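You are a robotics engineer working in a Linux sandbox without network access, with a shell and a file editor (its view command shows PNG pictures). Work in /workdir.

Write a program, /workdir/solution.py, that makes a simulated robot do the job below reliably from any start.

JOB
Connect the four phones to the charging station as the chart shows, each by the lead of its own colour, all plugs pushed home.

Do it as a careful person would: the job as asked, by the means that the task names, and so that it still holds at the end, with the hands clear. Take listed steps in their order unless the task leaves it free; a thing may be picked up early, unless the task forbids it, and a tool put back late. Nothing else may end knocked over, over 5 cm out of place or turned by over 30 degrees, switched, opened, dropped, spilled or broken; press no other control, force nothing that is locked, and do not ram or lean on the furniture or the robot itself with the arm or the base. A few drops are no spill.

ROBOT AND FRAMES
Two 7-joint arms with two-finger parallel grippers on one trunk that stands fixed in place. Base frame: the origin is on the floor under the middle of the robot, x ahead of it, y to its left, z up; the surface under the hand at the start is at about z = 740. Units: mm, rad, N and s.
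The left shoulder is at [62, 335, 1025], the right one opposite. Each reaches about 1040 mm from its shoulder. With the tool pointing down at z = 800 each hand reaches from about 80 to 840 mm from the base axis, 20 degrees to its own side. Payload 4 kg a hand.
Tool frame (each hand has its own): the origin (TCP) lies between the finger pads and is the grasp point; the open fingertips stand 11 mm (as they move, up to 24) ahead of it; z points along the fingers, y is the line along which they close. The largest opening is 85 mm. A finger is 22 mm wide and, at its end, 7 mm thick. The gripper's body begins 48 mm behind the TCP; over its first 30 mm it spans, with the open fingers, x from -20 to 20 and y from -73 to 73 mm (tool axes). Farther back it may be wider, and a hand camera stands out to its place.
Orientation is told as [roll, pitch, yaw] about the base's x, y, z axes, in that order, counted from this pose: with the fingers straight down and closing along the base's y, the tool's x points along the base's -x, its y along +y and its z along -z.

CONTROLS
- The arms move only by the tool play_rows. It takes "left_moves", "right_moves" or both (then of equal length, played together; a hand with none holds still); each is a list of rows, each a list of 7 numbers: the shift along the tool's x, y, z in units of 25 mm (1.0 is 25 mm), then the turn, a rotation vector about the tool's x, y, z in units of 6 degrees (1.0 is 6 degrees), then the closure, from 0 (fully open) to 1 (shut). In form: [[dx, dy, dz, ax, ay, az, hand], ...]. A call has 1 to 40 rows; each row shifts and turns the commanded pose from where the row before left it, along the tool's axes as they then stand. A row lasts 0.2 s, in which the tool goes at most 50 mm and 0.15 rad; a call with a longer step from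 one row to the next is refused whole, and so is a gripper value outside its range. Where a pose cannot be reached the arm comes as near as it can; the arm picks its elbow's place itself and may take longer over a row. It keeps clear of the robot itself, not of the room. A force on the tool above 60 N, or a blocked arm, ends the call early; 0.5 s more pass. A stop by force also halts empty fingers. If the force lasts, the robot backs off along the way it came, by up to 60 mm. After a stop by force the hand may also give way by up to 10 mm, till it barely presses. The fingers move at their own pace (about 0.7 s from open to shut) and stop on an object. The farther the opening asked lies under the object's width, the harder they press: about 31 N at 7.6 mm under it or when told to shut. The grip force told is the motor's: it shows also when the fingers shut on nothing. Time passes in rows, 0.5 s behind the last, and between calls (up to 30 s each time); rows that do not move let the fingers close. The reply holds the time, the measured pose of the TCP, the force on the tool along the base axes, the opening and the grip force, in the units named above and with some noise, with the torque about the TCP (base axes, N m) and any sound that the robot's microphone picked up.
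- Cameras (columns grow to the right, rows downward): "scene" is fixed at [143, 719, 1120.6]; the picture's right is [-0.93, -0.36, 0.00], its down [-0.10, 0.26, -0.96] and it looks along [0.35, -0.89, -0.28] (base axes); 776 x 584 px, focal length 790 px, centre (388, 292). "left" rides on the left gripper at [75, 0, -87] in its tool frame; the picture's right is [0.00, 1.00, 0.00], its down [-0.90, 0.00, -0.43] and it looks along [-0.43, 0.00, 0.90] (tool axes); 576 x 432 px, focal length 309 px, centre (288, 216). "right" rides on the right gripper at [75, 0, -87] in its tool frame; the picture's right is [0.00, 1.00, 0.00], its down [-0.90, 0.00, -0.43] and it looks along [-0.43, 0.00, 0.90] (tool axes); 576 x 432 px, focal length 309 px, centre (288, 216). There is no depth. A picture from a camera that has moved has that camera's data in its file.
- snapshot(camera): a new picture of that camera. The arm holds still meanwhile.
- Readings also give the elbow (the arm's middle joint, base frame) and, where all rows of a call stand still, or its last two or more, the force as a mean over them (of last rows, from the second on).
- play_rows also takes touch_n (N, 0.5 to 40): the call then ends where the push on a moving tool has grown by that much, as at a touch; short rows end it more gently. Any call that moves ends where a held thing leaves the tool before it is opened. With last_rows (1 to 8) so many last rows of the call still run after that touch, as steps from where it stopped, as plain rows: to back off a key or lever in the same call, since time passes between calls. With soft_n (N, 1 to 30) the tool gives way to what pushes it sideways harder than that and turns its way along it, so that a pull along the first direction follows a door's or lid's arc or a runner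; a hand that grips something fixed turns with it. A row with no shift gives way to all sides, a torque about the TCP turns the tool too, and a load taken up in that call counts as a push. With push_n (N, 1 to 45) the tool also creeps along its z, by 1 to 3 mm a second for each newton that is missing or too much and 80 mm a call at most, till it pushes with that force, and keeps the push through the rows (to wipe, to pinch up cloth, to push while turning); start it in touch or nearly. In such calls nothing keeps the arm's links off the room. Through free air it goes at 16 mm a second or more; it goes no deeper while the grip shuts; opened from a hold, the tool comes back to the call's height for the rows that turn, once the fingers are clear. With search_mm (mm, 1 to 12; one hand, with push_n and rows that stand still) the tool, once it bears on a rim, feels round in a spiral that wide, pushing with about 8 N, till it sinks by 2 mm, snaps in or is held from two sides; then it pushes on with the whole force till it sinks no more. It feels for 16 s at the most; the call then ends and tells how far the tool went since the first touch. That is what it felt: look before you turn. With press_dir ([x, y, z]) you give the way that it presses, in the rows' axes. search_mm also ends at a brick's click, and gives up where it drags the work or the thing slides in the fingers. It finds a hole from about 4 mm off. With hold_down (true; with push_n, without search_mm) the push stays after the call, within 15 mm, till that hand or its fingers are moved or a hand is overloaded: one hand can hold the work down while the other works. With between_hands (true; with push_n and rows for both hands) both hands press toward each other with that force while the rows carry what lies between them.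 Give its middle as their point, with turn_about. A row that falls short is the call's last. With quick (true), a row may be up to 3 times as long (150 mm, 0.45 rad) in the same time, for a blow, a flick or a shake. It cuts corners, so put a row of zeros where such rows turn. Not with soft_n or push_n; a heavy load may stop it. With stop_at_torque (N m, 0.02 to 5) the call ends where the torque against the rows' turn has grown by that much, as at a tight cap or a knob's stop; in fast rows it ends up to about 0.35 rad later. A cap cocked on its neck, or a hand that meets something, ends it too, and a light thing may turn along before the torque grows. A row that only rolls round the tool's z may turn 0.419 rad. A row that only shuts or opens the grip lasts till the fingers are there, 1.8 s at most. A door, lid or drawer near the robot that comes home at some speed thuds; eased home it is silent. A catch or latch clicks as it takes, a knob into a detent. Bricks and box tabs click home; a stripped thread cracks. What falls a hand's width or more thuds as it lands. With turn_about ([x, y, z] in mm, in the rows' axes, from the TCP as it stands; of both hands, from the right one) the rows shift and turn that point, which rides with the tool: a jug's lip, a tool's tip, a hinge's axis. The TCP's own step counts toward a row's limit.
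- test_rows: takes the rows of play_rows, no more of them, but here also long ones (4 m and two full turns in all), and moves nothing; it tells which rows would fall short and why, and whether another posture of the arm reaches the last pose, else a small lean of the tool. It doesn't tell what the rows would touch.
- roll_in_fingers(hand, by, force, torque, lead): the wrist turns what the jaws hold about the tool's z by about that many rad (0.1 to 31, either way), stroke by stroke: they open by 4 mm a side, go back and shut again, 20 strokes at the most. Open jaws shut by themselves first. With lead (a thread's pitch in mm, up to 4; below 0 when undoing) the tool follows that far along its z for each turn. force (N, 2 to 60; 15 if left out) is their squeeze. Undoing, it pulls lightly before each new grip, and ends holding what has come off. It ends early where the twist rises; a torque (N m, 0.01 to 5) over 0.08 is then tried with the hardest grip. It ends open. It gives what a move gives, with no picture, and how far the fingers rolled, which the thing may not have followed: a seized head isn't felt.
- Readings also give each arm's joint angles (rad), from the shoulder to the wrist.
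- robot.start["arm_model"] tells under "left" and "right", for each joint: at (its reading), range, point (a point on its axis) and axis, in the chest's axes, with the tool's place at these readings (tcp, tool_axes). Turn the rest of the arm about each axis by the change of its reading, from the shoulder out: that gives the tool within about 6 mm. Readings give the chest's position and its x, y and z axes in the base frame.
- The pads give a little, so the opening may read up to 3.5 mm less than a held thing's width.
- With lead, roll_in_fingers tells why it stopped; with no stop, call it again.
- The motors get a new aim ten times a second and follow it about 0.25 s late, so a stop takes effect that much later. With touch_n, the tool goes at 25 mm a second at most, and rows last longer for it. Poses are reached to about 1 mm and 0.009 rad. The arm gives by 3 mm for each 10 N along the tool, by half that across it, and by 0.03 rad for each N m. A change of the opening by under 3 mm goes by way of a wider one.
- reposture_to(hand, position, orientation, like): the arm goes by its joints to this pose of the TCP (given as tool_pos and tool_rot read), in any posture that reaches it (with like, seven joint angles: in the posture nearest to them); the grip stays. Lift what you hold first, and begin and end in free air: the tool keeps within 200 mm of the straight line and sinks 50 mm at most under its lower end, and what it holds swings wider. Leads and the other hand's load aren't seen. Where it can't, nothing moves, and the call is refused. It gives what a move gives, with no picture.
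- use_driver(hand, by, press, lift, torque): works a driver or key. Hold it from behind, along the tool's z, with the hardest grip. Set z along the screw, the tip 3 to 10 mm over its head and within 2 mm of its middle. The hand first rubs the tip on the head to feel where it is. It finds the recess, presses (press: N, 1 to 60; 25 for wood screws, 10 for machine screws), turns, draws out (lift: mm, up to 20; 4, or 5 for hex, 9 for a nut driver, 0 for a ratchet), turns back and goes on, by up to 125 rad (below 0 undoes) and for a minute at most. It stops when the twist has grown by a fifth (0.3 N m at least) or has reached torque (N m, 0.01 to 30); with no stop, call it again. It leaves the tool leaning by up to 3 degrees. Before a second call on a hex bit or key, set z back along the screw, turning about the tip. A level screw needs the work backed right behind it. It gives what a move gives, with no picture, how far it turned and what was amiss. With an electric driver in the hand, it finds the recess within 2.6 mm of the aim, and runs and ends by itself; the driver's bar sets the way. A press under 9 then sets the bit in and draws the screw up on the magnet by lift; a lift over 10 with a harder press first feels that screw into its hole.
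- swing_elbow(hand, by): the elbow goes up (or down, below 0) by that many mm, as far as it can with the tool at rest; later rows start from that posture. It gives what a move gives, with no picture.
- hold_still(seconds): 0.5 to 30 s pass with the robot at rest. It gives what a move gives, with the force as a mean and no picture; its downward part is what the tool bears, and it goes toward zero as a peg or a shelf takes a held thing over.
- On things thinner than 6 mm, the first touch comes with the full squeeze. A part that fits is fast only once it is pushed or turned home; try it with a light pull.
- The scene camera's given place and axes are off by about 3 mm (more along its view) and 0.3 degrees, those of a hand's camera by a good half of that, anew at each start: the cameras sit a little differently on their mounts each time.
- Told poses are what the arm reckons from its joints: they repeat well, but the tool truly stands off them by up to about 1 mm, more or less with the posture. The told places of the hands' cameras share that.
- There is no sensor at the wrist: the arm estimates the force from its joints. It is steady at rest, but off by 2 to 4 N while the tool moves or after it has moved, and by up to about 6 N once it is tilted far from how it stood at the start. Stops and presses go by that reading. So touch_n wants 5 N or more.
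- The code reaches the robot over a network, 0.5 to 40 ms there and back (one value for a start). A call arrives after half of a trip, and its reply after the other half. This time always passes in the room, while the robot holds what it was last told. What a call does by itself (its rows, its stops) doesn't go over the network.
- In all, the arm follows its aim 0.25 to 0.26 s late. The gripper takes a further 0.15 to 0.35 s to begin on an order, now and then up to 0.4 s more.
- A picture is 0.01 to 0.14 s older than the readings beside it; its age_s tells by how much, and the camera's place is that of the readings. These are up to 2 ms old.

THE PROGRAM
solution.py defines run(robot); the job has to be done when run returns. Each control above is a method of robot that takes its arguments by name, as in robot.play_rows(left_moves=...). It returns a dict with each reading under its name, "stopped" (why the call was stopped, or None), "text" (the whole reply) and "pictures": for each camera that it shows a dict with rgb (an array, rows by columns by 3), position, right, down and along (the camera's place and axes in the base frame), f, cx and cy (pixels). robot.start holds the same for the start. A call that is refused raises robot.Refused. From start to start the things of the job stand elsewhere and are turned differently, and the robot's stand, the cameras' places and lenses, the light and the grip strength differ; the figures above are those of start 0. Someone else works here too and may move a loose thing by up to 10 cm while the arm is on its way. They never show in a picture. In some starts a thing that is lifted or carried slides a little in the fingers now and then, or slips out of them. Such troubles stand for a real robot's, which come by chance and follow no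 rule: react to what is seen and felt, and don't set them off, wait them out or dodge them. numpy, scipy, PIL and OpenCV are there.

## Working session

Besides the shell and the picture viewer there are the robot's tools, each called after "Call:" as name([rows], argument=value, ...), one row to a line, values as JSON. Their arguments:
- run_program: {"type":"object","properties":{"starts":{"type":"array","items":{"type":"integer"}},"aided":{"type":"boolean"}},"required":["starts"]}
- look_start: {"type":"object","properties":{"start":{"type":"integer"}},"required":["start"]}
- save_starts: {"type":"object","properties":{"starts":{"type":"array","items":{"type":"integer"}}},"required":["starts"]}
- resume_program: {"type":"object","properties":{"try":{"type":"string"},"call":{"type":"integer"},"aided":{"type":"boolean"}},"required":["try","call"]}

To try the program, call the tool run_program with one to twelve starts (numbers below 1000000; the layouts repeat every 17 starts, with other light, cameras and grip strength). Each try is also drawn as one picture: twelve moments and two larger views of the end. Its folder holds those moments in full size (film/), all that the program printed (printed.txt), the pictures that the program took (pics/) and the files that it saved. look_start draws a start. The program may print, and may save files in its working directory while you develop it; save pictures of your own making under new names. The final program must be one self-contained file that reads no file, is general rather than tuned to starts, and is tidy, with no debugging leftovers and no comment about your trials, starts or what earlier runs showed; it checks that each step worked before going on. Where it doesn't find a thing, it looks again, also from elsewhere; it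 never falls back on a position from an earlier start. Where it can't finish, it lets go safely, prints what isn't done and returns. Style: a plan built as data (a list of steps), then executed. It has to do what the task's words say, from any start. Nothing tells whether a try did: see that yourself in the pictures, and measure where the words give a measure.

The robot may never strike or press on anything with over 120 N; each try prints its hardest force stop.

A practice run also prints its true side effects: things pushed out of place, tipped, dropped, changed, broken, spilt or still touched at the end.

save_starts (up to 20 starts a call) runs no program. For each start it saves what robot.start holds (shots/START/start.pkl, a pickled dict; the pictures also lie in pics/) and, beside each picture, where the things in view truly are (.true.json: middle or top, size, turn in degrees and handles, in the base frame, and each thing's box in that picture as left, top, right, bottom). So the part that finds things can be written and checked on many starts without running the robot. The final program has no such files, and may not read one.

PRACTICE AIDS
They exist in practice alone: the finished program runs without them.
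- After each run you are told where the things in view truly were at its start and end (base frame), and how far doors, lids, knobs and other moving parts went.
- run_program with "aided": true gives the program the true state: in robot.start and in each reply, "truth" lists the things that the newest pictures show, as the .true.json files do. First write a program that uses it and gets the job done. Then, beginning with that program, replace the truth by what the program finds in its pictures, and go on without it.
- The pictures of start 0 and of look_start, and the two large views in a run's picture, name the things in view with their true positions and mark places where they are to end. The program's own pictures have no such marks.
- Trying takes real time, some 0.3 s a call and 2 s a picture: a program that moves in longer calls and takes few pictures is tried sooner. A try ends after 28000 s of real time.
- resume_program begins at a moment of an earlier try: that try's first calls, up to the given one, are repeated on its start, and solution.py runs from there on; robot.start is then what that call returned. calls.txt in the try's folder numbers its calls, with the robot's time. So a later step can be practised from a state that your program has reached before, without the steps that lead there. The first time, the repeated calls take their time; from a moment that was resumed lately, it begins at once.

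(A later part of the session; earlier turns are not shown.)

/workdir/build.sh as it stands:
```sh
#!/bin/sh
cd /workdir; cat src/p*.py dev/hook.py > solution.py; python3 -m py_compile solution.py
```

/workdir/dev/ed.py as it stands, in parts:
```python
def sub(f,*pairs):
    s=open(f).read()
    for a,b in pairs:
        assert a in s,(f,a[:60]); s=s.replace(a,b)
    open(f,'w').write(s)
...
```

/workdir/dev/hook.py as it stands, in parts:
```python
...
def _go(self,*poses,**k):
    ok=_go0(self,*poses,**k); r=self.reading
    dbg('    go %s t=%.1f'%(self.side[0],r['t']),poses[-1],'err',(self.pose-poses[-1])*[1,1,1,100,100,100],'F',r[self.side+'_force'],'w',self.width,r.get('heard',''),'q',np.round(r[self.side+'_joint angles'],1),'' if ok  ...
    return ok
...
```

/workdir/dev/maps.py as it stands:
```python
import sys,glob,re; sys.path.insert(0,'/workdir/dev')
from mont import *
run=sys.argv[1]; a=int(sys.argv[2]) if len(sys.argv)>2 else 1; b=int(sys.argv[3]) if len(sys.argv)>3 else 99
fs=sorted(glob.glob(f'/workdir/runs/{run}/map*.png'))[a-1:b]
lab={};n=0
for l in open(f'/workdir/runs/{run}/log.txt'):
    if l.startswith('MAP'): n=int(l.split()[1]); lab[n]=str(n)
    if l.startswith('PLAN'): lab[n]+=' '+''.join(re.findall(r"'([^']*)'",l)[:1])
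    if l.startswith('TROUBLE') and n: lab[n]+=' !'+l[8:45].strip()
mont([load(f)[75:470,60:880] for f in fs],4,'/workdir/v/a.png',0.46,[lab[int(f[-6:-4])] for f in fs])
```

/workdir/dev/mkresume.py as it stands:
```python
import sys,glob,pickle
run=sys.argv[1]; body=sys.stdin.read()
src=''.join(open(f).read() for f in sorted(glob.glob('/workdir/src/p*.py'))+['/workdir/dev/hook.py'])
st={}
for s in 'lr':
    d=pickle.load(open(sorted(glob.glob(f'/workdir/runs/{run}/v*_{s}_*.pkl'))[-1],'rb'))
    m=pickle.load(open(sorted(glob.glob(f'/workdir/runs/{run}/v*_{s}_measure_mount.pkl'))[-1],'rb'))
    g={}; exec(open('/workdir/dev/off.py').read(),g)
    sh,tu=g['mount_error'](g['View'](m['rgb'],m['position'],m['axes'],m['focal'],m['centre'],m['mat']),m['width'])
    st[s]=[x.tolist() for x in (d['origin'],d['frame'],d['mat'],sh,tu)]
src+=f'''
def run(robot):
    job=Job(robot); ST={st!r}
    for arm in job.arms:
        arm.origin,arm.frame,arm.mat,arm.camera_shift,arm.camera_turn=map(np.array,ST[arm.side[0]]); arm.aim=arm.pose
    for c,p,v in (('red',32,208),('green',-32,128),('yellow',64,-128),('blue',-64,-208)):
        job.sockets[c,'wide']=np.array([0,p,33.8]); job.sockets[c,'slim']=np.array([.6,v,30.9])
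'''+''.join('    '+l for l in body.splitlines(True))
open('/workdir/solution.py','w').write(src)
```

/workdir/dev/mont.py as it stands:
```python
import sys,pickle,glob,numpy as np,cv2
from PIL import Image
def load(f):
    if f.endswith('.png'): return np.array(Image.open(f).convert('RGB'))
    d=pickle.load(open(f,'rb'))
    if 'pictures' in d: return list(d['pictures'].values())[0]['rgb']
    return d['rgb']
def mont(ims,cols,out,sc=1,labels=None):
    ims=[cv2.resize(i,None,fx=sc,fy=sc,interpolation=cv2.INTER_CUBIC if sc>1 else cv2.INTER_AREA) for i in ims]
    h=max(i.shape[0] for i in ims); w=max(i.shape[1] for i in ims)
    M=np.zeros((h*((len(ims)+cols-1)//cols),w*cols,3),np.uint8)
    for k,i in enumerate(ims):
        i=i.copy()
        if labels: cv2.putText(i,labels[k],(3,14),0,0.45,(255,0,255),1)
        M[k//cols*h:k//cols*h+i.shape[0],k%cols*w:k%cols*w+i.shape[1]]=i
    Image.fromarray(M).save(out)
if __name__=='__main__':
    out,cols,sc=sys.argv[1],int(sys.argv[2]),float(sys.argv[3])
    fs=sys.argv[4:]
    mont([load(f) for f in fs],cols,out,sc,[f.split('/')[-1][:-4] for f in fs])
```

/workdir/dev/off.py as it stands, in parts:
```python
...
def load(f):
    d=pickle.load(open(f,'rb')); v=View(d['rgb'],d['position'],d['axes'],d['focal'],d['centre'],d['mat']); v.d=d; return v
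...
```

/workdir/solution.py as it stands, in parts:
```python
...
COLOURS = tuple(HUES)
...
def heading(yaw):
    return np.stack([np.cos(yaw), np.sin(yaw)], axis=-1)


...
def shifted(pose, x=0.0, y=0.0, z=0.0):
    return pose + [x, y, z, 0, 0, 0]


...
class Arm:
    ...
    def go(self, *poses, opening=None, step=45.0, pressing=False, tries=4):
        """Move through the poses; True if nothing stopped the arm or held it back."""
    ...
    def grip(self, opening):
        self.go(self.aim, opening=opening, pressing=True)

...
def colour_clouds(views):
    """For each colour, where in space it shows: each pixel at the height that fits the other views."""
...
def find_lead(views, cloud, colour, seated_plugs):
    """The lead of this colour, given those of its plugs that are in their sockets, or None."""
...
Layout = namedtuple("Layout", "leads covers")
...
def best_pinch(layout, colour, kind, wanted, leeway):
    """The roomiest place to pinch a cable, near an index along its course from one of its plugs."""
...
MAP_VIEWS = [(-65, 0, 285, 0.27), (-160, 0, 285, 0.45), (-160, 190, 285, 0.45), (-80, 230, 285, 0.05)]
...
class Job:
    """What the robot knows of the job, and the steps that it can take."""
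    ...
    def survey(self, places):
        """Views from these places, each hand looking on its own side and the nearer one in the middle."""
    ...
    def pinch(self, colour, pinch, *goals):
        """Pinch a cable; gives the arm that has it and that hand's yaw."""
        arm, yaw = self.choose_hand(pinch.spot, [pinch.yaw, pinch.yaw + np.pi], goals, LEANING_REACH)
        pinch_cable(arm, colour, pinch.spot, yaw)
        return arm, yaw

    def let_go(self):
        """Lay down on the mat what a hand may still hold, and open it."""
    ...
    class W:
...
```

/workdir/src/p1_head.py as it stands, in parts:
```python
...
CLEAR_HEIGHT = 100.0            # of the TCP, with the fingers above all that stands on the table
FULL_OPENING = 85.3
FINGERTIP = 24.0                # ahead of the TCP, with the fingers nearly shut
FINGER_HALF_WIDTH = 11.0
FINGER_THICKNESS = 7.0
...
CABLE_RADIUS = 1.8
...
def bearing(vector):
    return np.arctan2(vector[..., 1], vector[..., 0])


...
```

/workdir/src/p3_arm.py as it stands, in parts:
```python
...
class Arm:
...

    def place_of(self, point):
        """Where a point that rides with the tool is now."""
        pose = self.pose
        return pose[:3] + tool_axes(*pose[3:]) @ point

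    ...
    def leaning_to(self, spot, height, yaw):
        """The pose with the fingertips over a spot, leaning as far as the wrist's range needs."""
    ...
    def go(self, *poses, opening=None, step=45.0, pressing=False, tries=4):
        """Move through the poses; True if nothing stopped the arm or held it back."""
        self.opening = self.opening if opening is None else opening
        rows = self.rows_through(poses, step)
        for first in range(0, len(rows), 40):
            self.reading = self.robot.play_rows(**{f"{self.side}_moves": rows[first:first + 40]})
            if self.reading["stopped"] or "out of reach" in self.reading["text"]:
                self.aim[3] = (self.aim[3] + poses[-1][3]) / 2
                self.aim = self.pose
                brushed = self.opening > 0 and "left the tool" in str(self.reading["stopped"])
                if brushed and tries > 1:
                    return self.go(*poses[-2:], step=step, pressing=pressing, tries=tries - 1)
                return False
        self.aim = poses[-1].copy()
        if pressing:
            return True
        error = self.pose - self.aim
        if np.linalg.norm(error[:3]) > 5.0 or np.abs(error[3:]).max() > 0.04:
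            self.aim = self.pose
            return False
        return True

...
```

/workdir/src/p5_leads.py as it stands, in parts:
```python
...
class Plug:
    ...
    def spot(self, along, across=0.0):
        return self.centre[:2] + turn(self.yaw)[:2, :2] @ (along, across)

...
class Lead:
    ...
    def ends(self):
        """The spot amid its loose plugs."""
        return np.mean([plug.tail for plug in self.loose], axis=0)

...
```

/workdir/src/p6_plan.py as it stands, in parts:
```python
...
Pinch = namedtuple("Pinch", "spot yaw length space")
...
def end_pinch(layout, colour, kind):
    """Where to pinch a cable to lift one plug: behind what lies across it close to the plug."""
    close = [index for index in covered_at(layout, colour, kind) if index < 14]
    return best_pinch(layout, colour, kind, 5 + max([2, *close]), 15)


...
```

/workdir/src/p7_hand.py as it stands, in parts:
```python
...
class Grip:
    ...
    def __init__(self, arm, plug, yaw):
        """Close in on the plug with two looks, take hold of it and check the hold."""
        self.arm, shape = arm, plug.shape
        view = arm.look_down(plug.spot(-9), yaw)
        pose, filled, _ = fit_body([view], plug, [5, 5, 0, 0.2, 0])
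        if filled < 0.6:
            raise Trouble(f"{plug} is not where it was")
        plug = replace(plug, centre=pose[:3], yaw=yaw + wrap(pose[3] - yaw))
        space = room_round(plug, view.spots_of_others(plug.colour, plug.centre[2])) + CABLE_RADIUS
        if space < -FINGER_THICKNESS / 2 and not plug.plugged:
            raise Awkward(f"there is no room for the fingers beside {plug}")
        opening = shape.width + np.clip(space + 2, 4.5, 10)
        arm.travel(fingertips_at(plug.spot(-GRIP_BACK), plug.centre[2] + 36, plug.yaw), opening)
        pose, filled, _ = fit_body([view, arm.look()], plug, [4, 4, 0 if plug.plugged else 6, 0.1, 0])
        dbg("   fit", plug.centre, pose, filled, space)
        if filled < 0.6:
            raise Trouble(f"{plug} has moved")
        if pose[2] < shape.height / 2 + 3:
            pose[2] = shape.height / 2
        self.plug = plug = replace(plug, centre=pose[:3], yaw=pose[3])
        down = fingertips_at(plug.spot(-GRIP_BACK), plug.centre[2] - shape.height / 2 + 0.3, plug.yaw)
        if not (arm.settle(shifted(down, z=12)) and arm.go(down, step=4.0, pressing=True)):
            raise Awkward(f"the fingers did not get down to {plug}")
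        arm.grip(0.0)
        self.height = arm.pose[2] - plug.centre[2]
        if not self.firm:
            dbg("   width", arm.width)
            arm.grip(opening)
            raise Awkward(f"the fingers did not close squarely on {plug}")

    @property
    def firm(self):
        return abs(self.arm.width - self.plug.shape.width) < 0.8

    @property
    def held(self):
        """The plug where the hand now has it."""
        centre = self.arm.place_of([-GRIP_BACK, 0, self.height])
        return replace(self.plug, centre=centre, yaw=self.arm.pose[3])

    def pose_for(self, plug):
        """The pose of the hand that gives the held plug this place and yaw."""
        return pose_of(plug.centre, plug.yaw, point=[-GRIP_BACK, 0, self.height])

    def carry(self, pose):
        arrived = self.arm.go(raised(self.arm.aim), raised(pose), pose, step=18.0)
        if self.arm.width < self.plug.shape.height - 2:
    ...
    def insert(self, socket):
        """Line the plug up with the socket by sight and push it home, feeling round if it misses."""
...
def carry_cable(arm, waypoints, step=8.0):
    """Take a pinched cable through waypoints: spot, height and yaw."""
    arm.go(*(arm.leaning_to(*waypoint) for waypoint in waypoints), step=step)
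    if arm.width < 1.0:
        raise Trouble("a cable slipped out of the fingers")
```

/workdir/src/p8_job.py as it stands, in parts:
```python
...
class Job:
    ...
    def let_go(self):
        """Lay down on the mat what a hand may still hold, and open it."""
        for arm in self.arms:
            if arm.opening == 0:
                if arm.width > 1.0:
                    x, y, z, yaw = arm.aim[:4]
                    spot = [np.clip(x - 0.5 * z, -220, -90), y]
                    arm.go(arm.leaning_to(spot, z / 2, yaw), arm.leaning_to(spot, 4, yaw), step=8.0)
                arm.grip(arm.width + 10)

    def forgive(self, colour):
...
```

```bash
cd /workdir && cat > dev/stress.py <<'E'


import random as _random
def dbg(*a): pass
def dbg_map(*a): pass
def run(robot):
    job=Job(robot); R=_random.Random(1); W=Counter(); n=0
    for step in [job.park, job.find_phones, job.line_up_arms, job.read_chart]: step()
    for rnd in range(14):
        views=job.survey(MAP_VIEWS); clouds=colour_clouds(views)
        leads={c:find_lead(views,clouds[c],c,[]) for c in COLOURS}; lay=Layout({c:l for c,l in leads.items() if l},[])
        for _ in range(30):
            c=R.choice(list(lay.leads)); p=best_pinch(lay,c,'wide',R.randrange(10,50),3)
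            if p.space>8: break
        try: arm,yaw=job.pinch(c,p)
        except Trouble as t: job.let_go(); continue
        down=arm.aim.copy()
        for k in range(12):
            arm.go(shifted(down,z=23),down,step=8.0,pressing=True); arm.grip(12.0)
            down=shifted(down,*(R.uniform(-3,3)*heading(yaw)+R.uniform(-1,1)*heading(yaw+1.57))); arm.go(down,pressing=True)
            arm.grip(SQUEEZE); n+=1; W[round(arm.width*2)/2]+=1
            open('n.txt','w').write(str((n,sorted(W.items()),arm.reading[arm.side+'_finger_force'])))
        f=arm.reading[arm.side+'_finger_force']; arm.grip(12.0)
    print(n,sorted(W.items()),f)
E
(cat src/p*.py dev/stress.py; echo "SQUEEZE=0.0") > solution.py
```

```text
(no output)
```

Call:
run_program(starts=[35,36,44,45], aided=true)

```text
start 35: the program ran to its end; ended at 1345 s after 1046 calls; force stops 0; side effects: none; picture: runs/024_start35/film.png
truly, at the start (base frame, mm): red lead middle [311.0, -132.0, 743.0]; wide red plug middle [385.0, -32.0, 744.0], turned -60.0 degrees; slim red plug middle [424.0, -124.0, 744.0], turned -58.0 degrees; green lead middle [252.0, 128.0, 740.0]; wide green plug middle [364.0, 170.0, 744.0], turned -94.0 degrees; slim green plug middle [355.0, 71.0, 744.0], turned -94.0 degrees; yellow lead middle [324.0, -196.0, 743.0]; wide yellow plug middle [442.0, -184.0, 744.0], turned -107.0 degrees; slim yellow plug middle [409.0, -278.0, 743.0], turned -108.0 degrees; blue lead middle [387.0, 90.0, 742.0]; wide blue plug middle [471.0, 175.0, 744.0], turned -69.0 degrees; slim blue plug middle [506.0, 81.0, 743.0], turned -69.0 degrees; red cased phone middle [596.0, 193.0, 771.0], turned -90.0 degrees; green cased phone middle [596.0, 113.0, 771.0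], turned -90.0 degrees; return label middle [518.0, -405.0, 815.0], turned -90.0 degrees; blue cased phone middle [596.0, -223.0, 771.0], turned -90.0 degrees
truly, at the end (base frame, mm): red lead middle [308.0, -130.0, 743.0]; wide red plug middle [385.0, -21.0, 744.0], turned -60.0 degrees; slim red plug middle [430.0, -165.0, 744.0], turned -78.0 degrees; green lead middle [245.0, 131.0, 739.0]; wide green plug middle [359.0, 176.0, 744.0], turned -92.0 degrees; slim green plug middle [346.0, 71.0, 744.0], turned -95.0 degrees; yellow lead middle [316.0, -200.0, 743.0]; wide yellow plug middle [440.0, -185.0, 744.0], turned -107.0 degrees; slim yellow plug middle [391.0, -299.0, 743.0], turned -111.0 degrees; blue lead middle [383.0, 83.0, 742.0]; wide blue plug middle [467.0, 173.0, 744.0], turned -67.0 degrees; slim blue plug middle [500.0, 71.0, 743.0], turned -64.0 degrees; slim charger middle [370.0, -355.0, 748.0], turned 0.0 degrees; foam-packed phone middle [370.0, -445.0, 748.0], turned 0.0 degrees; return label middle [518.0, -405.0, 815.0], turned -90.0 degrees; blue cased phone middle [596.0, -223.0, 771.0], turned -90.0 degrees
truly, parts that move: teal mailer left inner wall turns from 90 (shut) to 0 (open) degrees: -0 at the start, -0 to -0 on the way, -0 at the end
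chart: red to port 2, green to port 4, yellow to port 1, blue to port 5
168 [(2.5, 5), (3.0, 163)] 42.7

start 36: the program ran to its end; ended at 1317 s after 1046 calls; force stops 0; side effects: none; picture: runs/024_start36/film.png
truly, at the start (base frame, mm): red lead middle [400.0, -102.0, 742.0]; wide red plug middle [497.0, -33.0, 744.0], turned -80.0 degrees; slim red plug middle [514.0, -132.0, 743.0], turned -80.0 degrees; green lead middle [462.0, 212.0, 742.0]; wide green plug middle [553.0, 289.0, 744.0], turned -75.0 degrees; slim green plug middle [579.0, 192.0, 743.0], turned -75.0 degrees; yellow lead middle [474.0, -188.0, 742.0]; wide yellow plug middle [601.0, -177.0, 744.0], turned -121.0 degrees; slim yellow plug middle [549.0, -263.0, 743.0], turned -121.0 degrees; blue lead middle [409.0, 82.0, 742.0]; wide blue plug middle [523.0, 114.0, 744.0], turned -99.0 degrees; slim blue plug middle [508.0, 16.0, 743.0], turned -99.0 degrees; slim charger middle [470.0, -355.0, 748.0], turned 0.0 degrees; green cased phone middle [696.0, 113.0, 771.0], turned -90.0 degrees; red cased phone middle [696.0, 193.0, 771.0], turned -90.0 degrees; return label middle [618.0, -405.0, 815.0], turned -90.0 degrees
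truly, at the end (base frame, mm): red lead middle [395.0, -105.0, 743.0]; wide red plug middle [496.0, -37.0, 744.0], turned -81.0 degrees; slim red plug middle [507.0, -139.0, 744.0], turned -76.0 degrees; green lead middle [449.0, 216.0, 742.0]; wide green plug middle [541.0, 312.0, 744.0], turned -69.0 degrees; slim green plug middle [562.0, 175.0, 743.0], turned -80.0 degrees; yellow lead middle [470.0, -187.0, 742.0]; wide yellow plug middle [600.0, -177.0, 744.0], turned -117.0 degrees; slim yellow plug middle [542.0, -262.0, 743.0], turned -126.0 degrees; blue lead middle [413.0, 91.0, 742.0]; wide blue plug middle [532.0, 133.0, 744.0], turned -95.0 degrees; return label middle [618.0, -405.0, 815.0], turned -90.0 degrees; red cased phone middle [696.0, 193.0, 771.0], turned -90.0 degrees; foam-packed phone middle [470.0, -445.0, 748.0], turned 0.0 degrees; green cased phone middle [696.0, 113.0, 771.0], turned -90.0 degrees; teal mailer left inner wall middle [497.0, -549.0, 741.0], turned to -0.0 degrees (shut 90.0, open 0.0)
truly, parts that move: teal mailer left inner wall turns from 90 (shut) to 0 (open) degrees: -0 at the start, -0 to -0 on the way, -0 at the end
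chart: red to port 2, green to port 4, yellow to port 1, blue to port 5
168 [(2.5, 149), (3.5, 19)] 29.1

start 44: the program ran to its end; ended at 1334 s after 1046 calls; force stops 0; side effects: none; picture: runs/024_start44/film.png
truly, at the start (base frame, mm): red lead middle [424.0, -123.0, 742.0]; wide red plug middle [509.0, -41.0, 744.0], turned -71.0 degrees; slim red plug middle [542.0, -135.0, 743.0], turned -71.0 degrees; green lead middle [488.0, 242.0, 742.0]; wide green plug middle [604.0, 269.0, 744.0], turned -102.0 degrees; slim green plug middle [583.0, 171.0, 743.0], turned -102.0 degrees; yellow lead middle [462.0, -293.0, 742.0]; wide yellow plug middle [533.0, -216.0, 744.0], turned -55.0 degrees; slim yellow plug middle [590.0, -299.0, 743.0], turned -55.0 degrees; blue lead middle [478.0, 130.0, 742.0]; wide blue plug middle [597.0, 130.0, 744.0], turned -115.0 degrees; slim blue plug middle [555.0, 39.0, 743.0], turned -115.0 degrees; slim charger middle [470.0, -355.0, 748.0], turned 0.0 degrees; return label middle [618.0, -405.0, 815.0], turned -90.0 degrees; yellow cased phone middle [696.0, -143.0, 771.0], turned -90.0 degrees; blue cased phone middle [696.0, -223.0, 771.0], turned -90.0 degrees
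truly, at the end (base frame, mm): red lead middle [410.0, -123.0, 742.0]; wide red plug middle [500.0, -34.0, 744.0], turned -73.0 degrees; slim red plug middle [523.0, -142.0, 743.0], turned -64.0 degrees; green lead middle [480.0, 251.0, 742.0]; wide green plug middle [601.0, 278.0, 744.0], turned -104.0 degrees; slim green plug middle [567.0, 171.0, 743.0], turned -105.0 degrees; yellow lead middle [460.0, -289.0, 742.0]; wide yellow plug middle [534.0, -216.0, 744.0], turned -56.0 degrees; slim yellow plug middle [589.0, -299.0, 743.0], turned -63.0 degrees; blue lead middle [459.0, 131.0, 742.0]; wide blue plug middle [583.0, 135.0, 744.0], turned -116.0 degrees; slim blue plug middle [520.0, 21.0, 743.0], turned -123.0 degrees; red cased phone middle [696.0, 193.0, 771.0], turned -90.0 degrees; return label middle [618.0, -405.0, 815.0], turned -90.0 degrees; green cased phone middle [696.0, 113.0, 771.0], turned -90.0 degrees; foam-packed phone middle [470.0, -445.0, 748.0], turned 0.0 degrees
truly, parts that move: teal mailer left inner wall turns from 90 (shut) to 0 (open) degrees: -0 at the start, -0 to -0 on the way, -0 at the end
chart: red to port 2, green to port 4, yellow to port 1, blue to port 5
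168 [(3.0, 168)] 38.3

start 45: the program ran to its end; ended at 1347 s after 1046 calls; force stops 0; side effects: ct yellow lead is still touched; picture: runs/024_start45/film.png
truly, at the start (base frame, mm): red lead middle [266.0, -52.0, 743.0]; wide red plug middle [383.0, -28.0, 744.0], turned -103.0 degrees; slim red plug middle [359.0, -126.0, 744.0], turned -103.0 degrees; green lead middle [302.0, 94.0, 742.0]; wide green plug middle [409.0, 146.0, 744.0], turned -89.0 degrees; slim green plug middle [410.0, 46.0, 743.0], turned -89.0 degrees; yellow lead middle [339.0, -321.0, 742.0]; wide yellow plug middle [457.0, -323.0, 744.0], turned -116.0 degrees; slim yellow plug middle [414.0, -413.0, 743.0], turned -116.0 degrees; blue lead middle [336.0, -126.0, 742.0]; wide blue plug middle [445.0, -79.0, 744.0], turned -91.0 degrees; slim blue plug middle [443.0, -179.0, 743.0], turned -91.0 degrees; return label middle [468.0, -505.0, 815.0], turned -90.0 degrees; red cased phone middle [546.0, 93.0, 771.0], turned -90.0 degrees; label feeder middle [516.0, -505.0, 777.0], turned -90.0 degrees; green cased phone middle [546.0, 13.0, 771.0], turned -90.0 degrees
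truly, at the end (base frame, mm): red lead middle [266.0, -68.0, 743.0]; wide red plug middle [381.0, -28.0, 744.0], turned -97.0 degrees; slim red plug middle [361.0, -149.0, 744.0], turned -104.0 degrees; green lead middle [292.0, 89.0, 742.0]; wide green plug middle [395.0, 145.0, 744.0], turned -88.0 degrees; slim green plug middle [404.0, 35.0, 743.0], turned -88.0 degrees; yellow lead middle [324.0, -314.0, 742.0]; wide yellow plug middle [443.0, -306.0, 744.0], turned -115.0 degrees; slim yellow plug middle [400.0, -408.0, 743.0], turned -109.0 degrees; blue lead middle [335.0, -116.0, 742.0]; wide blue plug middle [446.0, -51.0, 744.0], turned -84.0 degrees; slim blue plug middle [438.0, -177.0, 743.0], turned -96.0 degrees; slim charger middle [320.0, -455.0, 748.0], turned 0.0 degrees; return label middle [468.0, -505.0, 815.0], turned -90.0 degrees; foam-packed phone middle [320.0, -545.0, 748.0], turned 0.0 degrees; blue cased phone middle [546.0, -323.0, 771.0], turned -90.0 degrees
chart: red to port 2, green to port 4, yellow to port 1, blue to port 5
168 [(2.5, 12), (3.0, 156)] 40.8
```

```bash
cd /workdir && cat > /tmp/t.py <<'E'
exec(open('dev/off.py').read())
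m=pickle.load(open('runs/021_start35/map22.pkl','rb'))
L={c:Lead({k:Plug(c,k,*p) for k,p in ps.items()},co) for c,(co,ps) in m.items()}
lay=Layout(L,[]); p=end_pinch(lay,'blue','slim')
print(f"""arm=job.arms[1]; pinch=Pinch(np.array({p.spot.tolist()}),{float(p.yaw)},{p.length},0); ends=np.array({L['blue'].ends.tolist()}); yaw=pinch.yaw; spot=np.array([-100.,-159.])
arm.aim=arm.leaning_to(pinch.spot-2.953483259628226*heading(yaw+np.pi/2),0.0,yaw); arm.opening=12.0
arm.grip(SQ)
turned = arm.sign * np.clip(arm.sign * (yaw - bearing(ends - pinch.spot)), -0.6, 4.8)
length, over = pinch.length, 0.7 * ends + 0.3 * pinch.spot
first, last = spot + [15, 0], spot + [15 - 0.85 * length, 0]
carry_cable(arm, [(over, 0.8 * length, yaw), (over, length + 60, yaw), (first, length + 60, turned)])
print(arm.reading['text'])""")
E
python3 /tmp/t.py > /tmp/body.txt; sed 's/SQ/0.0/' /tmp/body.txt | python3 dev/mkresume.py 021_start35
```

```text
(no output)
```

Call:
resume_program(try="021_start35", call=690)

```text
start 35: the program ran to its end; ended at 1094 s after 2 calls; force stops 0; side effects: ct blue lead is still touched; picture: runs/025_start35/film.png
truly, at the start (base frame, mm): red lead middle [311.0, -132.0, 743.0]; wide red plug middle [385.0, -32.0, 744.0], turned -60.0 degrees; slim red plug middle [424.0, -124.0, 744.0], turned -58.0 degrees; green lead middle [252.0, 128.0, 740.0]; wide green plug middle [364.0, 170.0, 744.0], turned -94.0 degrees; slim green plug middle [355.0, 71.0, 744.0], turned -94.0 degrees; yellow lead middle [324.0, -196.0, 743.0]; wide yellow plug middle [442.0, -184.0, 744.0], turned -107.0 degrees; slim yellow plug middle [409.0, -278.0, 743.0], turned -108.0 degrees; blue lead middle [387.0, 90.0, 742.0]; wide blue plug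 middle [471.0, 175.0, 744.0], turned -69.0 degrees; slim blue plug middle [506.0, 81.0, 743.0], turned -69.0 degrees; red cased phone middle [596.0, 193.0, 771.0], turned -90.0 degrees; green cased phone middle [596.0, 113.0, 771.0], turned -90.0 degrees; return label middle [518.0, -405.0, 815.0], turned -90.0 degrees; blue cased phone middle [596.0, -223.0, 771.0], turned -90.0 degrees
truly, at the end (base frame, mm): red lead middle [436.0, 105.0, 763.0]; wide red plug middle [516.0, 17.0, 774.0], turned -90.0 degrees; slim red plug middle [517.0, 193.0, 771.0], turned -90.0 degrees; green lead middle [435.0, 41.0, 760.0]; wide green plug middle [517.0, -47.0, 774.0], turned -90.0 degrees; slim green plug middle [517.0, 113.0, 771.0], turned -90.0 degrees; yellow lead middle [418.0, -47.0, 756.0]; wide yellow plug middle [516.0, 49.0, 774.0], turned -90.0 degrees; slim yellow plug middle [518.0, -143.0, 771.0], turned -90.0 degrees; blue lead middle [401.0, -126.0, 811.0]; wide blue plug middle [517.0, -79.0, 774.0], turned -90.0 degrees; slim blue plug middle [492.0, -174.0, 845.0], turned -71.0 degrees; yellow cased phone middle [596.0, -143.0, 771.0], turned -90.0 degrees; blue cased phone middle [596.0, -223.0, 771.0], turned -90.0 degrees; slim charger middle [370.0, -355.0, 748.0], turned 0.0 degrees; return label middle [518.0, -405.0, 815.0], turned -90.0 degrees
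t: 1094.1
left_tool_pos: [469.9, 469.3, 1060.1]
left_tool_rot: [0.0, -0.004, -0.002]
left_force: [-0.1, 0.4, 0.4]
left_wrist_torque: [-0.13, 0.05, 0.05]
left_width: 84.8
left_finger_force: 0.0
left_joint angles: [-1.094, 0.695, -1.47, 1.433, 0.691, 1.609, 2.834]
left_elbow: [171.0, 569.9, 1352.0]
right_tool_pos: [439.4, -173.3, 885.5]
right_tool_rot: [-0.003, 0.003, 0.042]
right_force: [1.1, -1.4, -2.1]
right_wrist_torque: [0.25, 0.0, -0.27]
right_width: 2.8
right_finger_force: 43.2
right_joint angles: [-0.374, 0.876, -1.332, 1.841, 0.918, 1.222, 1.923]
right_elbow: [352.9, -456.0, 1299.0]
right joints allow a turn about the tool's z of: [6.283, -1.396]
chest position: [-0.0, 0.0, 1024.9]
chest axes: [[1.0, 0.0, 0.0], [0.0, 1.0, 0.0], [0.0, 0.0, 1.0]]
```

```bash
cd /workdir && cp -r src old/src_025 && python3 - <<'E'
import sys; sys.path.insert(0,'dev')
from ed import *
sub('src/p1_head.py',("FULL_OPENING = 85.3\n","FULL_OPENING = 85.3\nPINCHING = 1.8                  # the opening to ask for to hold a cable without crushing it\n"))
sub('src/p3_arm.py',("brushed = self.opening > 0 and","brushed = not self.gripping and"),
("""    def place_of(self, point):""","""    @property
    def gripping(self):
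        return self.opening <= PINCHING

    @property
    def holding(self):
        return self.gripping and self.width > PINCHING + 0.8

    def place_of(self, point):"""))
sub('src/p7_hand.py',("""    arm.grip(0.0)
    dbg("   pinch", spot, offset, arm.width)
    if not 1.0 < arm.width < 5.0:
""","""    arm.grip(PINCHING)
    dbg("   pinch", spot, offset, arm.width)
    if not arm.holding or arm.width > 3 * CABLE_RADIUS:
"""),("    if arm.width < 1.0:\n","    if not arm.holding:\n"))
sub('src/p8_job.py',("""            if arm.opening == 0:
                if arm.width > 1.0:
                    x, y, z, yaw = arm.aim[:4]
                    spot = [np.clip(x - 0.5 * z, -220, -90), y]
                    arm.go(arm.leaning_to(spot, z / 2, yaw), arm.leaning_to(spot, 4, yaw), step=8.0)
                arm.grip(arm.width + 10)
""","""            if arm.holding:
                x, y, z, yaw = arm.aim[:4]
                spot = [np.clip(x - 0.5 * z, -220, -90), y]
                arm.go(arm.leaning_to(spot, z / 2, yaw), arm.leaning_to(spot, 4, yaw), step=8.0)
            if arm.gripping:
                arm.grip(arm.width + 10)
"""))
sub('dev/hook.py',("'w',self.width,","'w',self.width,'g',r[self.side+'_finger_force'],"))
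E
./build.sh; awk '/PLAN \[.in-wg./{n++} n==2{print}' runs/021_start44/log.txt | grep -v LOOK | head -12 | cut -c1-170; python3 dev/maps.py 021_start44 1 3
```

```text
PLAN ['in-wg', 'LEAD-b@278', 'LEAD-y@-118', 'in-sy', 'in-wy', 'LEAD-b@-206', 'in-wb', 'in-sb']
    go r t=369.0 [ -7.21   6.6  100.    -0.94   0.     0.  ] err [-0.1   0.82 -0.5   0.15  0.2   0.  ] F [0.0, -0.4, 2.7] w 85.1  q [ 0.2  1.2 -0.9  0.9  0.9  1.4  1.3] 
    go r t=371.0 [-47.66  63.78  64.    -0.95   0.     0.  ] err [-0.63 -0.06  0.5   0.29  0.    0.2 ] F [0.5, 0.2, 1.2] w 25.5  q [ 0.3  1.2 -0.9  1.   0.9  1.3  1.1] 
   fit [-45.79  61.19   4.  ] [-45.9   61.26   6.58  -0.95   0.  ] 0.8942088603527436 11.847023704791525
    go r t=372.6 [-47.77  63.86  36.3   -0.95   0.     0.  ] err [ 0.58 -0.33  0.1   0.11  0.    0.  ] F [-0.8, -0.3, 1.8] w 25.5  q [ 0.3  1.2 -0.9  1.   0.9  1.3  1.1] 
    go r t=373.8 [-47.77  63.86  24.3   -0.95   0.     0.  ] err [ 0.98  0.07 -0.    0.11  0.    0.2 ] F [0.0, 0.1, 2.5] w 25.5  q [ 0.3  1.2 -0.9  1.   0.9  1.3  1.1] 
    go r t=374.9 [-47.77  63.86  24.3   -0.95   0.     0.  ] err [0.98 0.07 0.1  0.11 0.   0.  ] F [-0.2, -0.2, 2.8] w 16.3  q [ 0.3  1.2 -0.9  1.   0.9  1.3  1.1] 
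    go r t=378.4 [-39.2 -32.   54.2   0.    0.    0. ] err [ 0.38  0.26 -0.2  -0.   -0.2   0.  ] F [0.2, -0.1, 3.7] w 16.8  q [ 0.1  1.2 -1.1  1.2  1.   1.3  2. ] 
    go r t=383.1 [-108.2   173.38   36.9     0.      0.      0.  ] err [ 0.76 -0.05 -0.4  -0.   -0.2   0.2 ] F [0.1, 0.3, -0.5] w 16.3  q [ 0.5  1.3 -1.   0.8  1.   1.4  
    go r t=384.3 [-108.2   173.38   24.9     0.      0.      0.  ] err [ 0.36 -0.45 -0.4  -0.   -0.2   0.  ] F [0.9, -0.4, 2.8] w 16.3  q [ 0.5  1.3 -1.   0.8  1.   1.4  
    go r t=385.4 [-108.2   173.38   24.9     0.      0.      0.  ] err [ 0.36 -0.55 -0.4  -0.   -0.2   0.  ] F [0.8, -0.3, 2.5] w 23.9  q [ 0.5  1.3 -1.   0.8  1.   1.4  
    go r t=386.7 [-111.2   173.38   69.9     0.      0.      0.  ] err [-0.04  0.63  0.   -0.   -0.2   0.2 ] F [-0.8, -0.1, 1.0] w 23.9  q [ 0.5  1.3 -1.1  0.8  1.   1.4 
```

Call:
run_program(starts=[35,37,39,41,43,47])

```text
start 35: the program ran to its end; ended at 952 s after 620 calls; force stops 0; side effects: none; picture: runs/026_start35/film.png
truly, at the start (base frame, mm): red lead middle [311.0, -132.0, 743.0]; wide red plug middle [385.0, -32.0, 744.0], turned -60.0 degrees; slim red plug middle [424.0, -124.0, 744.0], turned -58.0 degrees; green lead middle [252.0, 128.0, 740.0]; wide green plug middle [364.0, 170.0, 744.0], turned -94.0 degrees; slim green plug middle [355.0, 71.0, 744.0], turned -94.0 degrees; yellow lead middle [324.0, -196.0, 743.0]; wide yellow plug middle [442.0, -184.0, 744.0], turned -107.0 degrees; slim yellow plug middle [409.0, -278.0, 743.0], turned -108.0 degrees; blue lead middle [387.0, 90.0, 742.0]; wide blue plug middle [471.0, 175.0, 744.0], turned -69.0 degrees; slim blue plug middle [506.0, 81.0, 743.0], turned -69.0 degrees; red cased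 phone middle [596.0, 193.0, 771.0], turned -90.0 degrees; green cased phone middle [596.0, 113.0, 771.0], turned -90.0 degrees; return label middle [518.0, -405.0, 815.0], turned -90.0 degrees; blue cased phone middle [596.0, -223.0, 771.0], turned -90.0 degrees
truly, at the end (base frame, mm): red lead middle [426.0, 106.0, 772.0]; wide red plug middle [517.0, 17.0, 774.0], turned -90.0 degrees; slim red plug middle [517.0, 193.0, 771.0], turned -90.0 degrees; green lead middle [425.0, 28.0, 772.0]; wide green plug middle [517.0, -47.0, 774.0], turned -90.0 degrees; slim green plug middle [517.0, 114.0, 771.0], turned -90.0 degrees; yellow lead middle [419.0, -46.0, 756.0]; wide yellow plug middle [517.0, 49.0, 774.0], turned -90.0 degrees; slim yellow plug middle [517.0, -143.0, 771.0], turned -90.0 degrees; blue lead middle [414.0, -150.0, 755.0]; wide blue plug middle [517.0, -79.0, 774.0], turned -90.0 degrees; slim blue plug middle [518.0, -223.0, 771.0], turned -90.0 degrees; return label middle [518.0, -405.0, 815.0], turned -90.0 degrees; label feeder middle [566.0, -405.0, 777.0], turned -90.0 degrees; foam-packed phone middle [370.0, -445.0, 748.0], turned 0.0 degrees; teal mailer left inner wall middle [397.0, -550.0, 741.0], turned to -0.0 degrees (shut 90.0, open 0.0)
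truly, parts that move: teal mailer left inner wall turns from 90 (shut) to 0 (open) degrees: -0 at the start, -0 to -0 on the way, -0 at the end
chart: red to port 2, green to port 4, yellow to port 1, blue to port 5
done: all plugs are home
END 8 maps 19

start 37: the program ran to its end; ended at 708 s after 468 calls; force stops 0; side effects: none; picture: runs/026_start37/film.png
truly, at the start (base frame, mm): red lead middle [269.0, -187.0, 742.0]; wide red plug middle [329.0, -84.0, 744.0], turned -55.0 degrees; slim red plug middle [386.0, -166.0, 743.0], turned -55.0 degrees; green lead middle [341.0, 53.0, 742.0]; wide green plug middle [451.0, 97.0, 744.0], turned -93.0 degrees; slim green plug middle [445.0, -2.0, 743.0], turned -93.0 degrees; yellow lead middle [352.0, -315.0, 742.0]; wide yellow plug middle [451.0, -249.0, 744.0], turned -81.0 degrees; slim yellow plug middle [466.0, -348.0, 743.0], turned -81.0 degrees; blue lead middle [331.0, 88.0, 743.0]; wide blue plug middle [442.0, 131.0, 744.0], turned -93.0 degrees; slim blue plug middle [436.0, 32.0, 743.0], turned -93.0 degrees; green cased phone middle [546.0, 63.0, 771.0], turned -90.0 degrees; red cased phone middle [546.0, 143.0, 771.0], turned -90.0 degrees; return label middle [468.0, -455.0, 815.0], turned -90.0 degrees; blue cased phone middle [546.0, -273.0, 771.0], turned -90.0 degrees
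truly, at the end (base frame, mm): red lead middle [379.0, 61.0, 770.0]; wide red plug middle [467.0, -33.0, 774.0], turned -90.0 degrees; slim red plug middle [467.0, 143.0, 771.0], turned -90.0 degrees; green lead middle [383.0, -11.0, 760.0]; wide green plug middle [467.0, -97.0, 774.0], turned -90.0 degrees; slim green plug middle [467.0, 63.0, 771.0], turned -90.0 degrees; yellow lead middle [368.0, -97.0, 757.0]; wide yellow plug middle [467.0, -1.0, 774.0], turned -90.0 degrees; slim yellow plug middle [468.0, -193.0, 771.0], turned -90.0 degrees; blue lead middle [364.0, -200.0, 754.0]; wide blue plug middle [467.0, -129.0, 774.0], turned -90.0 degrees; slim blue plug middle [468.0, -273.0, 771.0], turned -90.0 degrees; return label middle [468.0, -455.0, 815.0], turned -90.0 degrees; label feeder middle [516.0, -455.0, 777.0], turned -90.0 degrees; foam-packed phone middle [320.0, -495.0, 748.0], turned 0.0 degrees; slim charger middle [320.0, -405.0, 748.0], turned 0.0 degrees
chart: red to port 2, green to port 4, yellow to port 1, blue to port 5
done: all plugs are home
END 8 maps 14

start 39: the program ran to its end; ended at 781 s after 499 calls; force stops 0; side effects: none; picture: runs/026_start39/film.png
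truly, at the start (base frame, mm): red lead middle [309.0, -102.0, 742.0]; wide red plug middle [410.0, -38.0, 744.0], turned -83.0 degrees; slim red plug middle [422.0, -138.0, 743.0], turned -83.0 degrees; green lead middle [373.0, 158.0, 742.0]; wide green plug middle [455.0, 244.0, 744.0], turned -68.0 degrees; slim green plug middle [492.0, 152.0, 743.0], turned -69.0 degrees; yellow lead middle [343.0, -189.0, 742.0]; wide yellow plug middle [472.0, -179.0, 744.0], turned -125.0 degrees; slim yellow plug middle [414.0, -261.0, 743.0], turned -125.0 degrees; blue lead middle [319.0, 99.0, 744.0]; wide blue plug middle [438.0, 81.0, 745.0], turned -122.0 degrees; slim blue plug middle [383.0, 1.0, 743.0], turned -121.0 degrees; blue cased phone middle [596.0, -223.0, 771.0], turned -90.0 degrees; return label middle [518.0, -405.0, 815.0], turned -90.0 degrees; yellow cased phone middle [596.0, -143.0, 771.0], turned -90.0 degrees; label feeder middle [566.0, -405.0, 777.0], turned -90.0 degrees
truly, at the end (base frame, mm): red lead middle [439.0, 96.0, 757.0]; wide red plug middle [517.0, 17.0, 774.0], turned -90.0 degrees; slim red plug middle [517.0, 193.0, 771.0], turned -90.0 degrees; green lead middle [429.0, 48.0, 768.0]; wide green plug middle [517.0, -47.0, 774.0], turned -90.0 degrees; slim green plug middle [517.0, 113.0, 771.0], turned -90.0 degrees; yellow lead middle [421.0, -63.0, 760.0]; wide yellow plug middle [517.0, 49.0, 774.0], turned -90.0 degrees; slim yellow plug middle [517.0, -143.0, 771.0], turned -90.0 degrees; blue lead middle [414.0, -150.0, 754.0]; wide blue plug middle [517.0, -79.0, 774.0], turned -90.0 degrees; slim blue plug middle [518.0, -222.0, 771.0], turned -90.0 degrees; return label middle [518.0, -405.0, 815.0], turned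 -90.0 degrees; label feeder middle [566.0, -405.0, 777.0], turned -90.0 degrees; foam-packed phone middle [370.0, -445.0, 748.0], turned 0.0 degrees; teal mailer left inner wall middle [397.0, -550.0, 741.0], turned to -0.0 degrees (shut 90.0, open 0.0)
truly, parts that move: teal mailer left inner wall turns from 90 (shut) to 0 (open) degrees: -0 at the start, -0 to -0 on the way, -0 at the end
chart: red to port 2, green to port 4, yellow to port 1, blue to port 5
done: all plugs are home
END 8 maps 15

start 41: the program ran to its end; ended at 861 s after 582 calls; force stops 0; side effects: none; picture: runs/026_start41/film.png
truly, at the start (base frame, mm): red lead middle [360.0, -5.0, 742.0]; wide red plug middle [483.0, -2.0, 744.0], turned -108.0 degrees; slim red plug middle [437.0, -90.0, 743.0], turned -116.0 degrees; green lead middle [302.0, 121.0, 740.0]; wide green plug middle [400.0, 196.0, 744.0], turned -77.0 degrees; slim green plug middle [416.0, 83.0, 744.0], turned -82.0 degrees; yellow lead middle [406.0, -100.0, 743.0]; wide yellow plug middle [522.0, -78.0, 744.0], turned -104.0 degrees; slim yellow plug middle [499.0, -175.0, 743.0], turned -104.0 degrees; blue lead middle [429.0, 93.0, 742.0]; wide blue plug middle [519.0, 172.0, 744.0], turned -72.0 degrees; slim blue plug middle [545.0, 76.0, 743.0], turned -75.0 degrees; return label middle [568.0, -355.0, 815.0], turned -90.0 degrees; blue cased phone middle [646.0, -173.0, 771.0], turned -90.0 degrees; yellow cased phone middle [646.0, -93.0, 771.0], turned -90.0 degrees; slim charger middle [420.0, -305.0, 748.0], turned 0.0 degrees
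truly, at the end (base frame, mm): red lead middle [486.0, 150.0, 762.0]; wide red plug middle [567.0, 67.0, 774.0], turned -90.0 degrees; slim red plug middle [567.0, 243.0, 771.0], turned -90.0 degrees; green lead middle [482.0, 89.0, 758.0]; wide green plug middle [567.0, 3.0, 774.0], turned -90.0 degrees; slim green plug middle [567.0, 163.0, 771.0], turned -90.0 degrees; yellow lead middle [468.0, 4.0, 756.0]; wide yellow plug middle [567.0, 99.0, 774.0], turned -90.0 degrees; slim yellow plug middle [567.0, -93.0, 771.0], turned -90.0 degrees; blue lead middle [464.0, -102.0, 754.0]; wide blue plug middle [567.0, -29.0, 774.0], turned -90.0 degrees; slim blue plug middle [567.0, -174.0, 771.0], turned -90.0 degrees; return label middle [568.0, -355.0, 815.0], turned -90.0 degrees; teal mailer left inner wall middle [447.0, -500.0, 741.0], turned to -0.0 degrees (shut 90.0, open 0.0); foam-packed phone middle [420.0, -395.0, 748.0], turned 0.0 degrees; teal mailer left wall top middle [447.0, -532.0, 741.0], turned to -0.0 degrees (shut 90.0, open 0.0)
truly, parts that move: teal mailer left inner wall turns from 90 (shut) to 0 (open) degrees: -0 at the start, -0 to -0 on the way, -0 at the end; teal mailer left wall top turns from 90 (shut) to 0 (open) degrees: -0 at the start, -0 to -0 on the way, -0 at the end
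chart: red to port 2, green to port 4, yellow to port 1, blue to port 5
the fingers missed the blue cable; looking again
done: all plugs are home
END 8 maps 18

start 43: the program ran to its end; ended at 771 s after 499 calls; force stops 0; side effects: none; picture: runs/026_start43/film.png
truly, at the start (base frame, mm): red lead middle [299.0, -32.0, 742.0]; wide red plug middle [404.0, 16.0, 744.0], turned -87.0 degrees; slim red plug middle [409.0, -84.0, 743.0], turned -92.0 degrees; green lead middle [337.0, 200.0, 742.0]; wide green plug middle [405.0, 297.0, 744.0], turned -60.0 degrees; slim green plug middle [455.0, 210.0, 743.0], turned -60.0 degrees; yellow lead middle [379.0, -45.0, 743.0]; wide yellow plug middle [494.0, -7.0, 744.0], turned -98.0 degrees; slim yellow plug middle [479.0, -106.0, 743.0], turned -98.0 degrees; blue lead middle [317.0, 0.0, 743.0]; wide blue plug middle [423.0, 52.0, 744.0], turned -89.0 degrees; slim blue plug middle [426.0, -48.0, 743.0], turned -89.0 degrees; return label middle [518.0, -355.0, 815.0], turned -90.0 degrees; blue cased phone middle [596.0, -173.0, 771.0], turned -90.0 degrees; yellow cased phone middle [596.0, -93.0, 771.0], turned -90.0 degrees; red cased phone middle [596.0, 243.0, 771.0], turned -90.0 degrees
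truly, at the end (base frame, mm): red lead middle [436.0, 150.0, 762.0]; wide red plug middle [517.0, 67.0, 774.0], turned -90.0 degrees; slim red plug middle [517.0, 244.0, 771.0], turned -90.0 degrees; green lead middle [432.0, 89.0, 758.0]; wide green plug middle [517.0, 3.0, 774.0], turned -90.0 degrees; slim green plug middle [517.0, 164.0, 771.0], turned -90.0 degrees; yellow lead middle [418.0, 0.0, 756.0]; wide yellow plug middle [517.0, 99.0, 774.0], turned -90.0 degrees; slim yellow plug middle [517.0, -93.0, 771.0], turned -90.0 degrees; blue lead middle [414.0, -100.0, 754.0]; wide blue plug middle [517.0, -29.0, 774.0], turned -90.0 degrees; slim blue plug middle [518.0, -173.0, 771.0], turned -90.0 degrees; return label middle [518.0, -355.0, 815.0], turned -90.0 degrees; label feeder middle [566.0, -355.0, 777.0], turned -90.0 degrees; teal mailer left inner wall middle [397.0, -500.0, 741.0], turned to -0.0 degrees (shut 90.0, open 0.0); teal mailer left wall top middle [397.0, -531.0, 741.0], turned to -0.0 degrees (shut 90.0, open 0.0)
truly, parts that move: teal mailer left inner wall turns from 90 (shut) to 0 (open) degrees: -0 at the start, -0 to -0 on the way, -0 at the end; teal mailer left wall top turns from 90 (shut) to 0 (open) degrees: -0 at the start, -0 to -0 on the way, -0 at the end
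chart: red to port 2, green to port 4, yellow to port 1, blue to port 5
done: all plugs are home
END 8 maps 15

start 47: the program ran to its end; ended at 577 s after 404 calls; force stops 0; side effects: none; picture: runs/026_start47/film.png
truly, at the start (base frame, mm): red lead middle [382.0, -9.0, 743.0]; wide red plug middle [497.0, 22.0, 744.0], turned -100.0 degrees; slim red plug middle [479.0, -77.0, 743.0], turned -100.0 degrees; green lead middle [495.0, 351.0, 742.0]; wide green plug middle [613.0, 336.0, 744.0], turned -122.0 degrees; slim green plug middle [560.0, 252.0, 743.0], turned -122.0 degrees; yellow lead middle [309.0, -95.0, 741.0]; wide yellow plug middle [395.0, -13.0, 744.0], turned -71.0 degrees; slim yellow plug middle [427.0, -107.0, 743.0], turned -71.0 degrees; blue lead middle [431.0, 156.0, 742.0]; wide blue plug middle [536.0, 211.0, 744.0], turned -87.0 degrees; slim blue plug middle [541.0, 111.0, 743.0], turned -87.0 degrees; yellow cased phone middle [646.0, -93.0, 771.0], turned -90.0 degrees; blue cased phone middle [646.0, -173.0, 771.0], turned -90.0 degrees; return label middle [568.0, -355.0, 815.0], turned -90.0 degrees; slim charger middle [420.0, -305.0, 748.0], turned 0.0 degrees
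truly, at the end (base frame, mm): red lead middle [486.0, 150.0, 762.0]; wide red plug middle [567.0, 67.0, 774.0], turned -90.0 degrees; slim red plug middle [567.0, 243.0, 771.0], turned -90.0 degrees; green lead middle [482.0, 89.0, 759.0]; wide green plug middle [567.0, 3.0, 774.0], turned -90.0 degrees; slim green plug middle [567.0, 163.0, 771.0], turned -90.0 degrees; yellow lead middle [468.0, 3.0, 756.0]; wide yellow plug middle [567.0, 99.0, 774.0], turned -90.0 degrees; slim yellow plug middle [568.0, -93.0, 771.0], turned -90.0 degrees; blue lead middle [464.0, -100.0, 754.0]; wide blue plug middle [567.0, -29.0, 774.0], turned -90.0 degrees; slim blue plug middle [567.0, -173.0, 771.0], turned -90.0 degrees; return label middle [568.0, -355.0, 815.0], turned -90.0 degrees; teal mailer left inner wall middle [447.0, -500.0, 741.0], turned to -0.0 degrees (shut 90.0, open 0.0); foam-packed phone middle [420.0, -395.0, 748.0], turned 0.0 degrees; teal mailer left wall top middle [447.0, -531.0, 741.0], turned to -0.0 degrees (shut 90.0, open 0.0)
truly, parts that move: teal mailer left inner wall turns from 90 (shut) to 0 (open) degrees: -0 at the start, -0 to -0 on the way, -0 at the end; teal mailer left wall top turns from 90 (shut) to 0 (open) degrees: -0 at the start, -0 to -0 on the way, -0 at the end
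chart: red to port 2, green to port 4, yellow to port 1, blue to port 5
done: all plugs are home
END 8 maps 12
```

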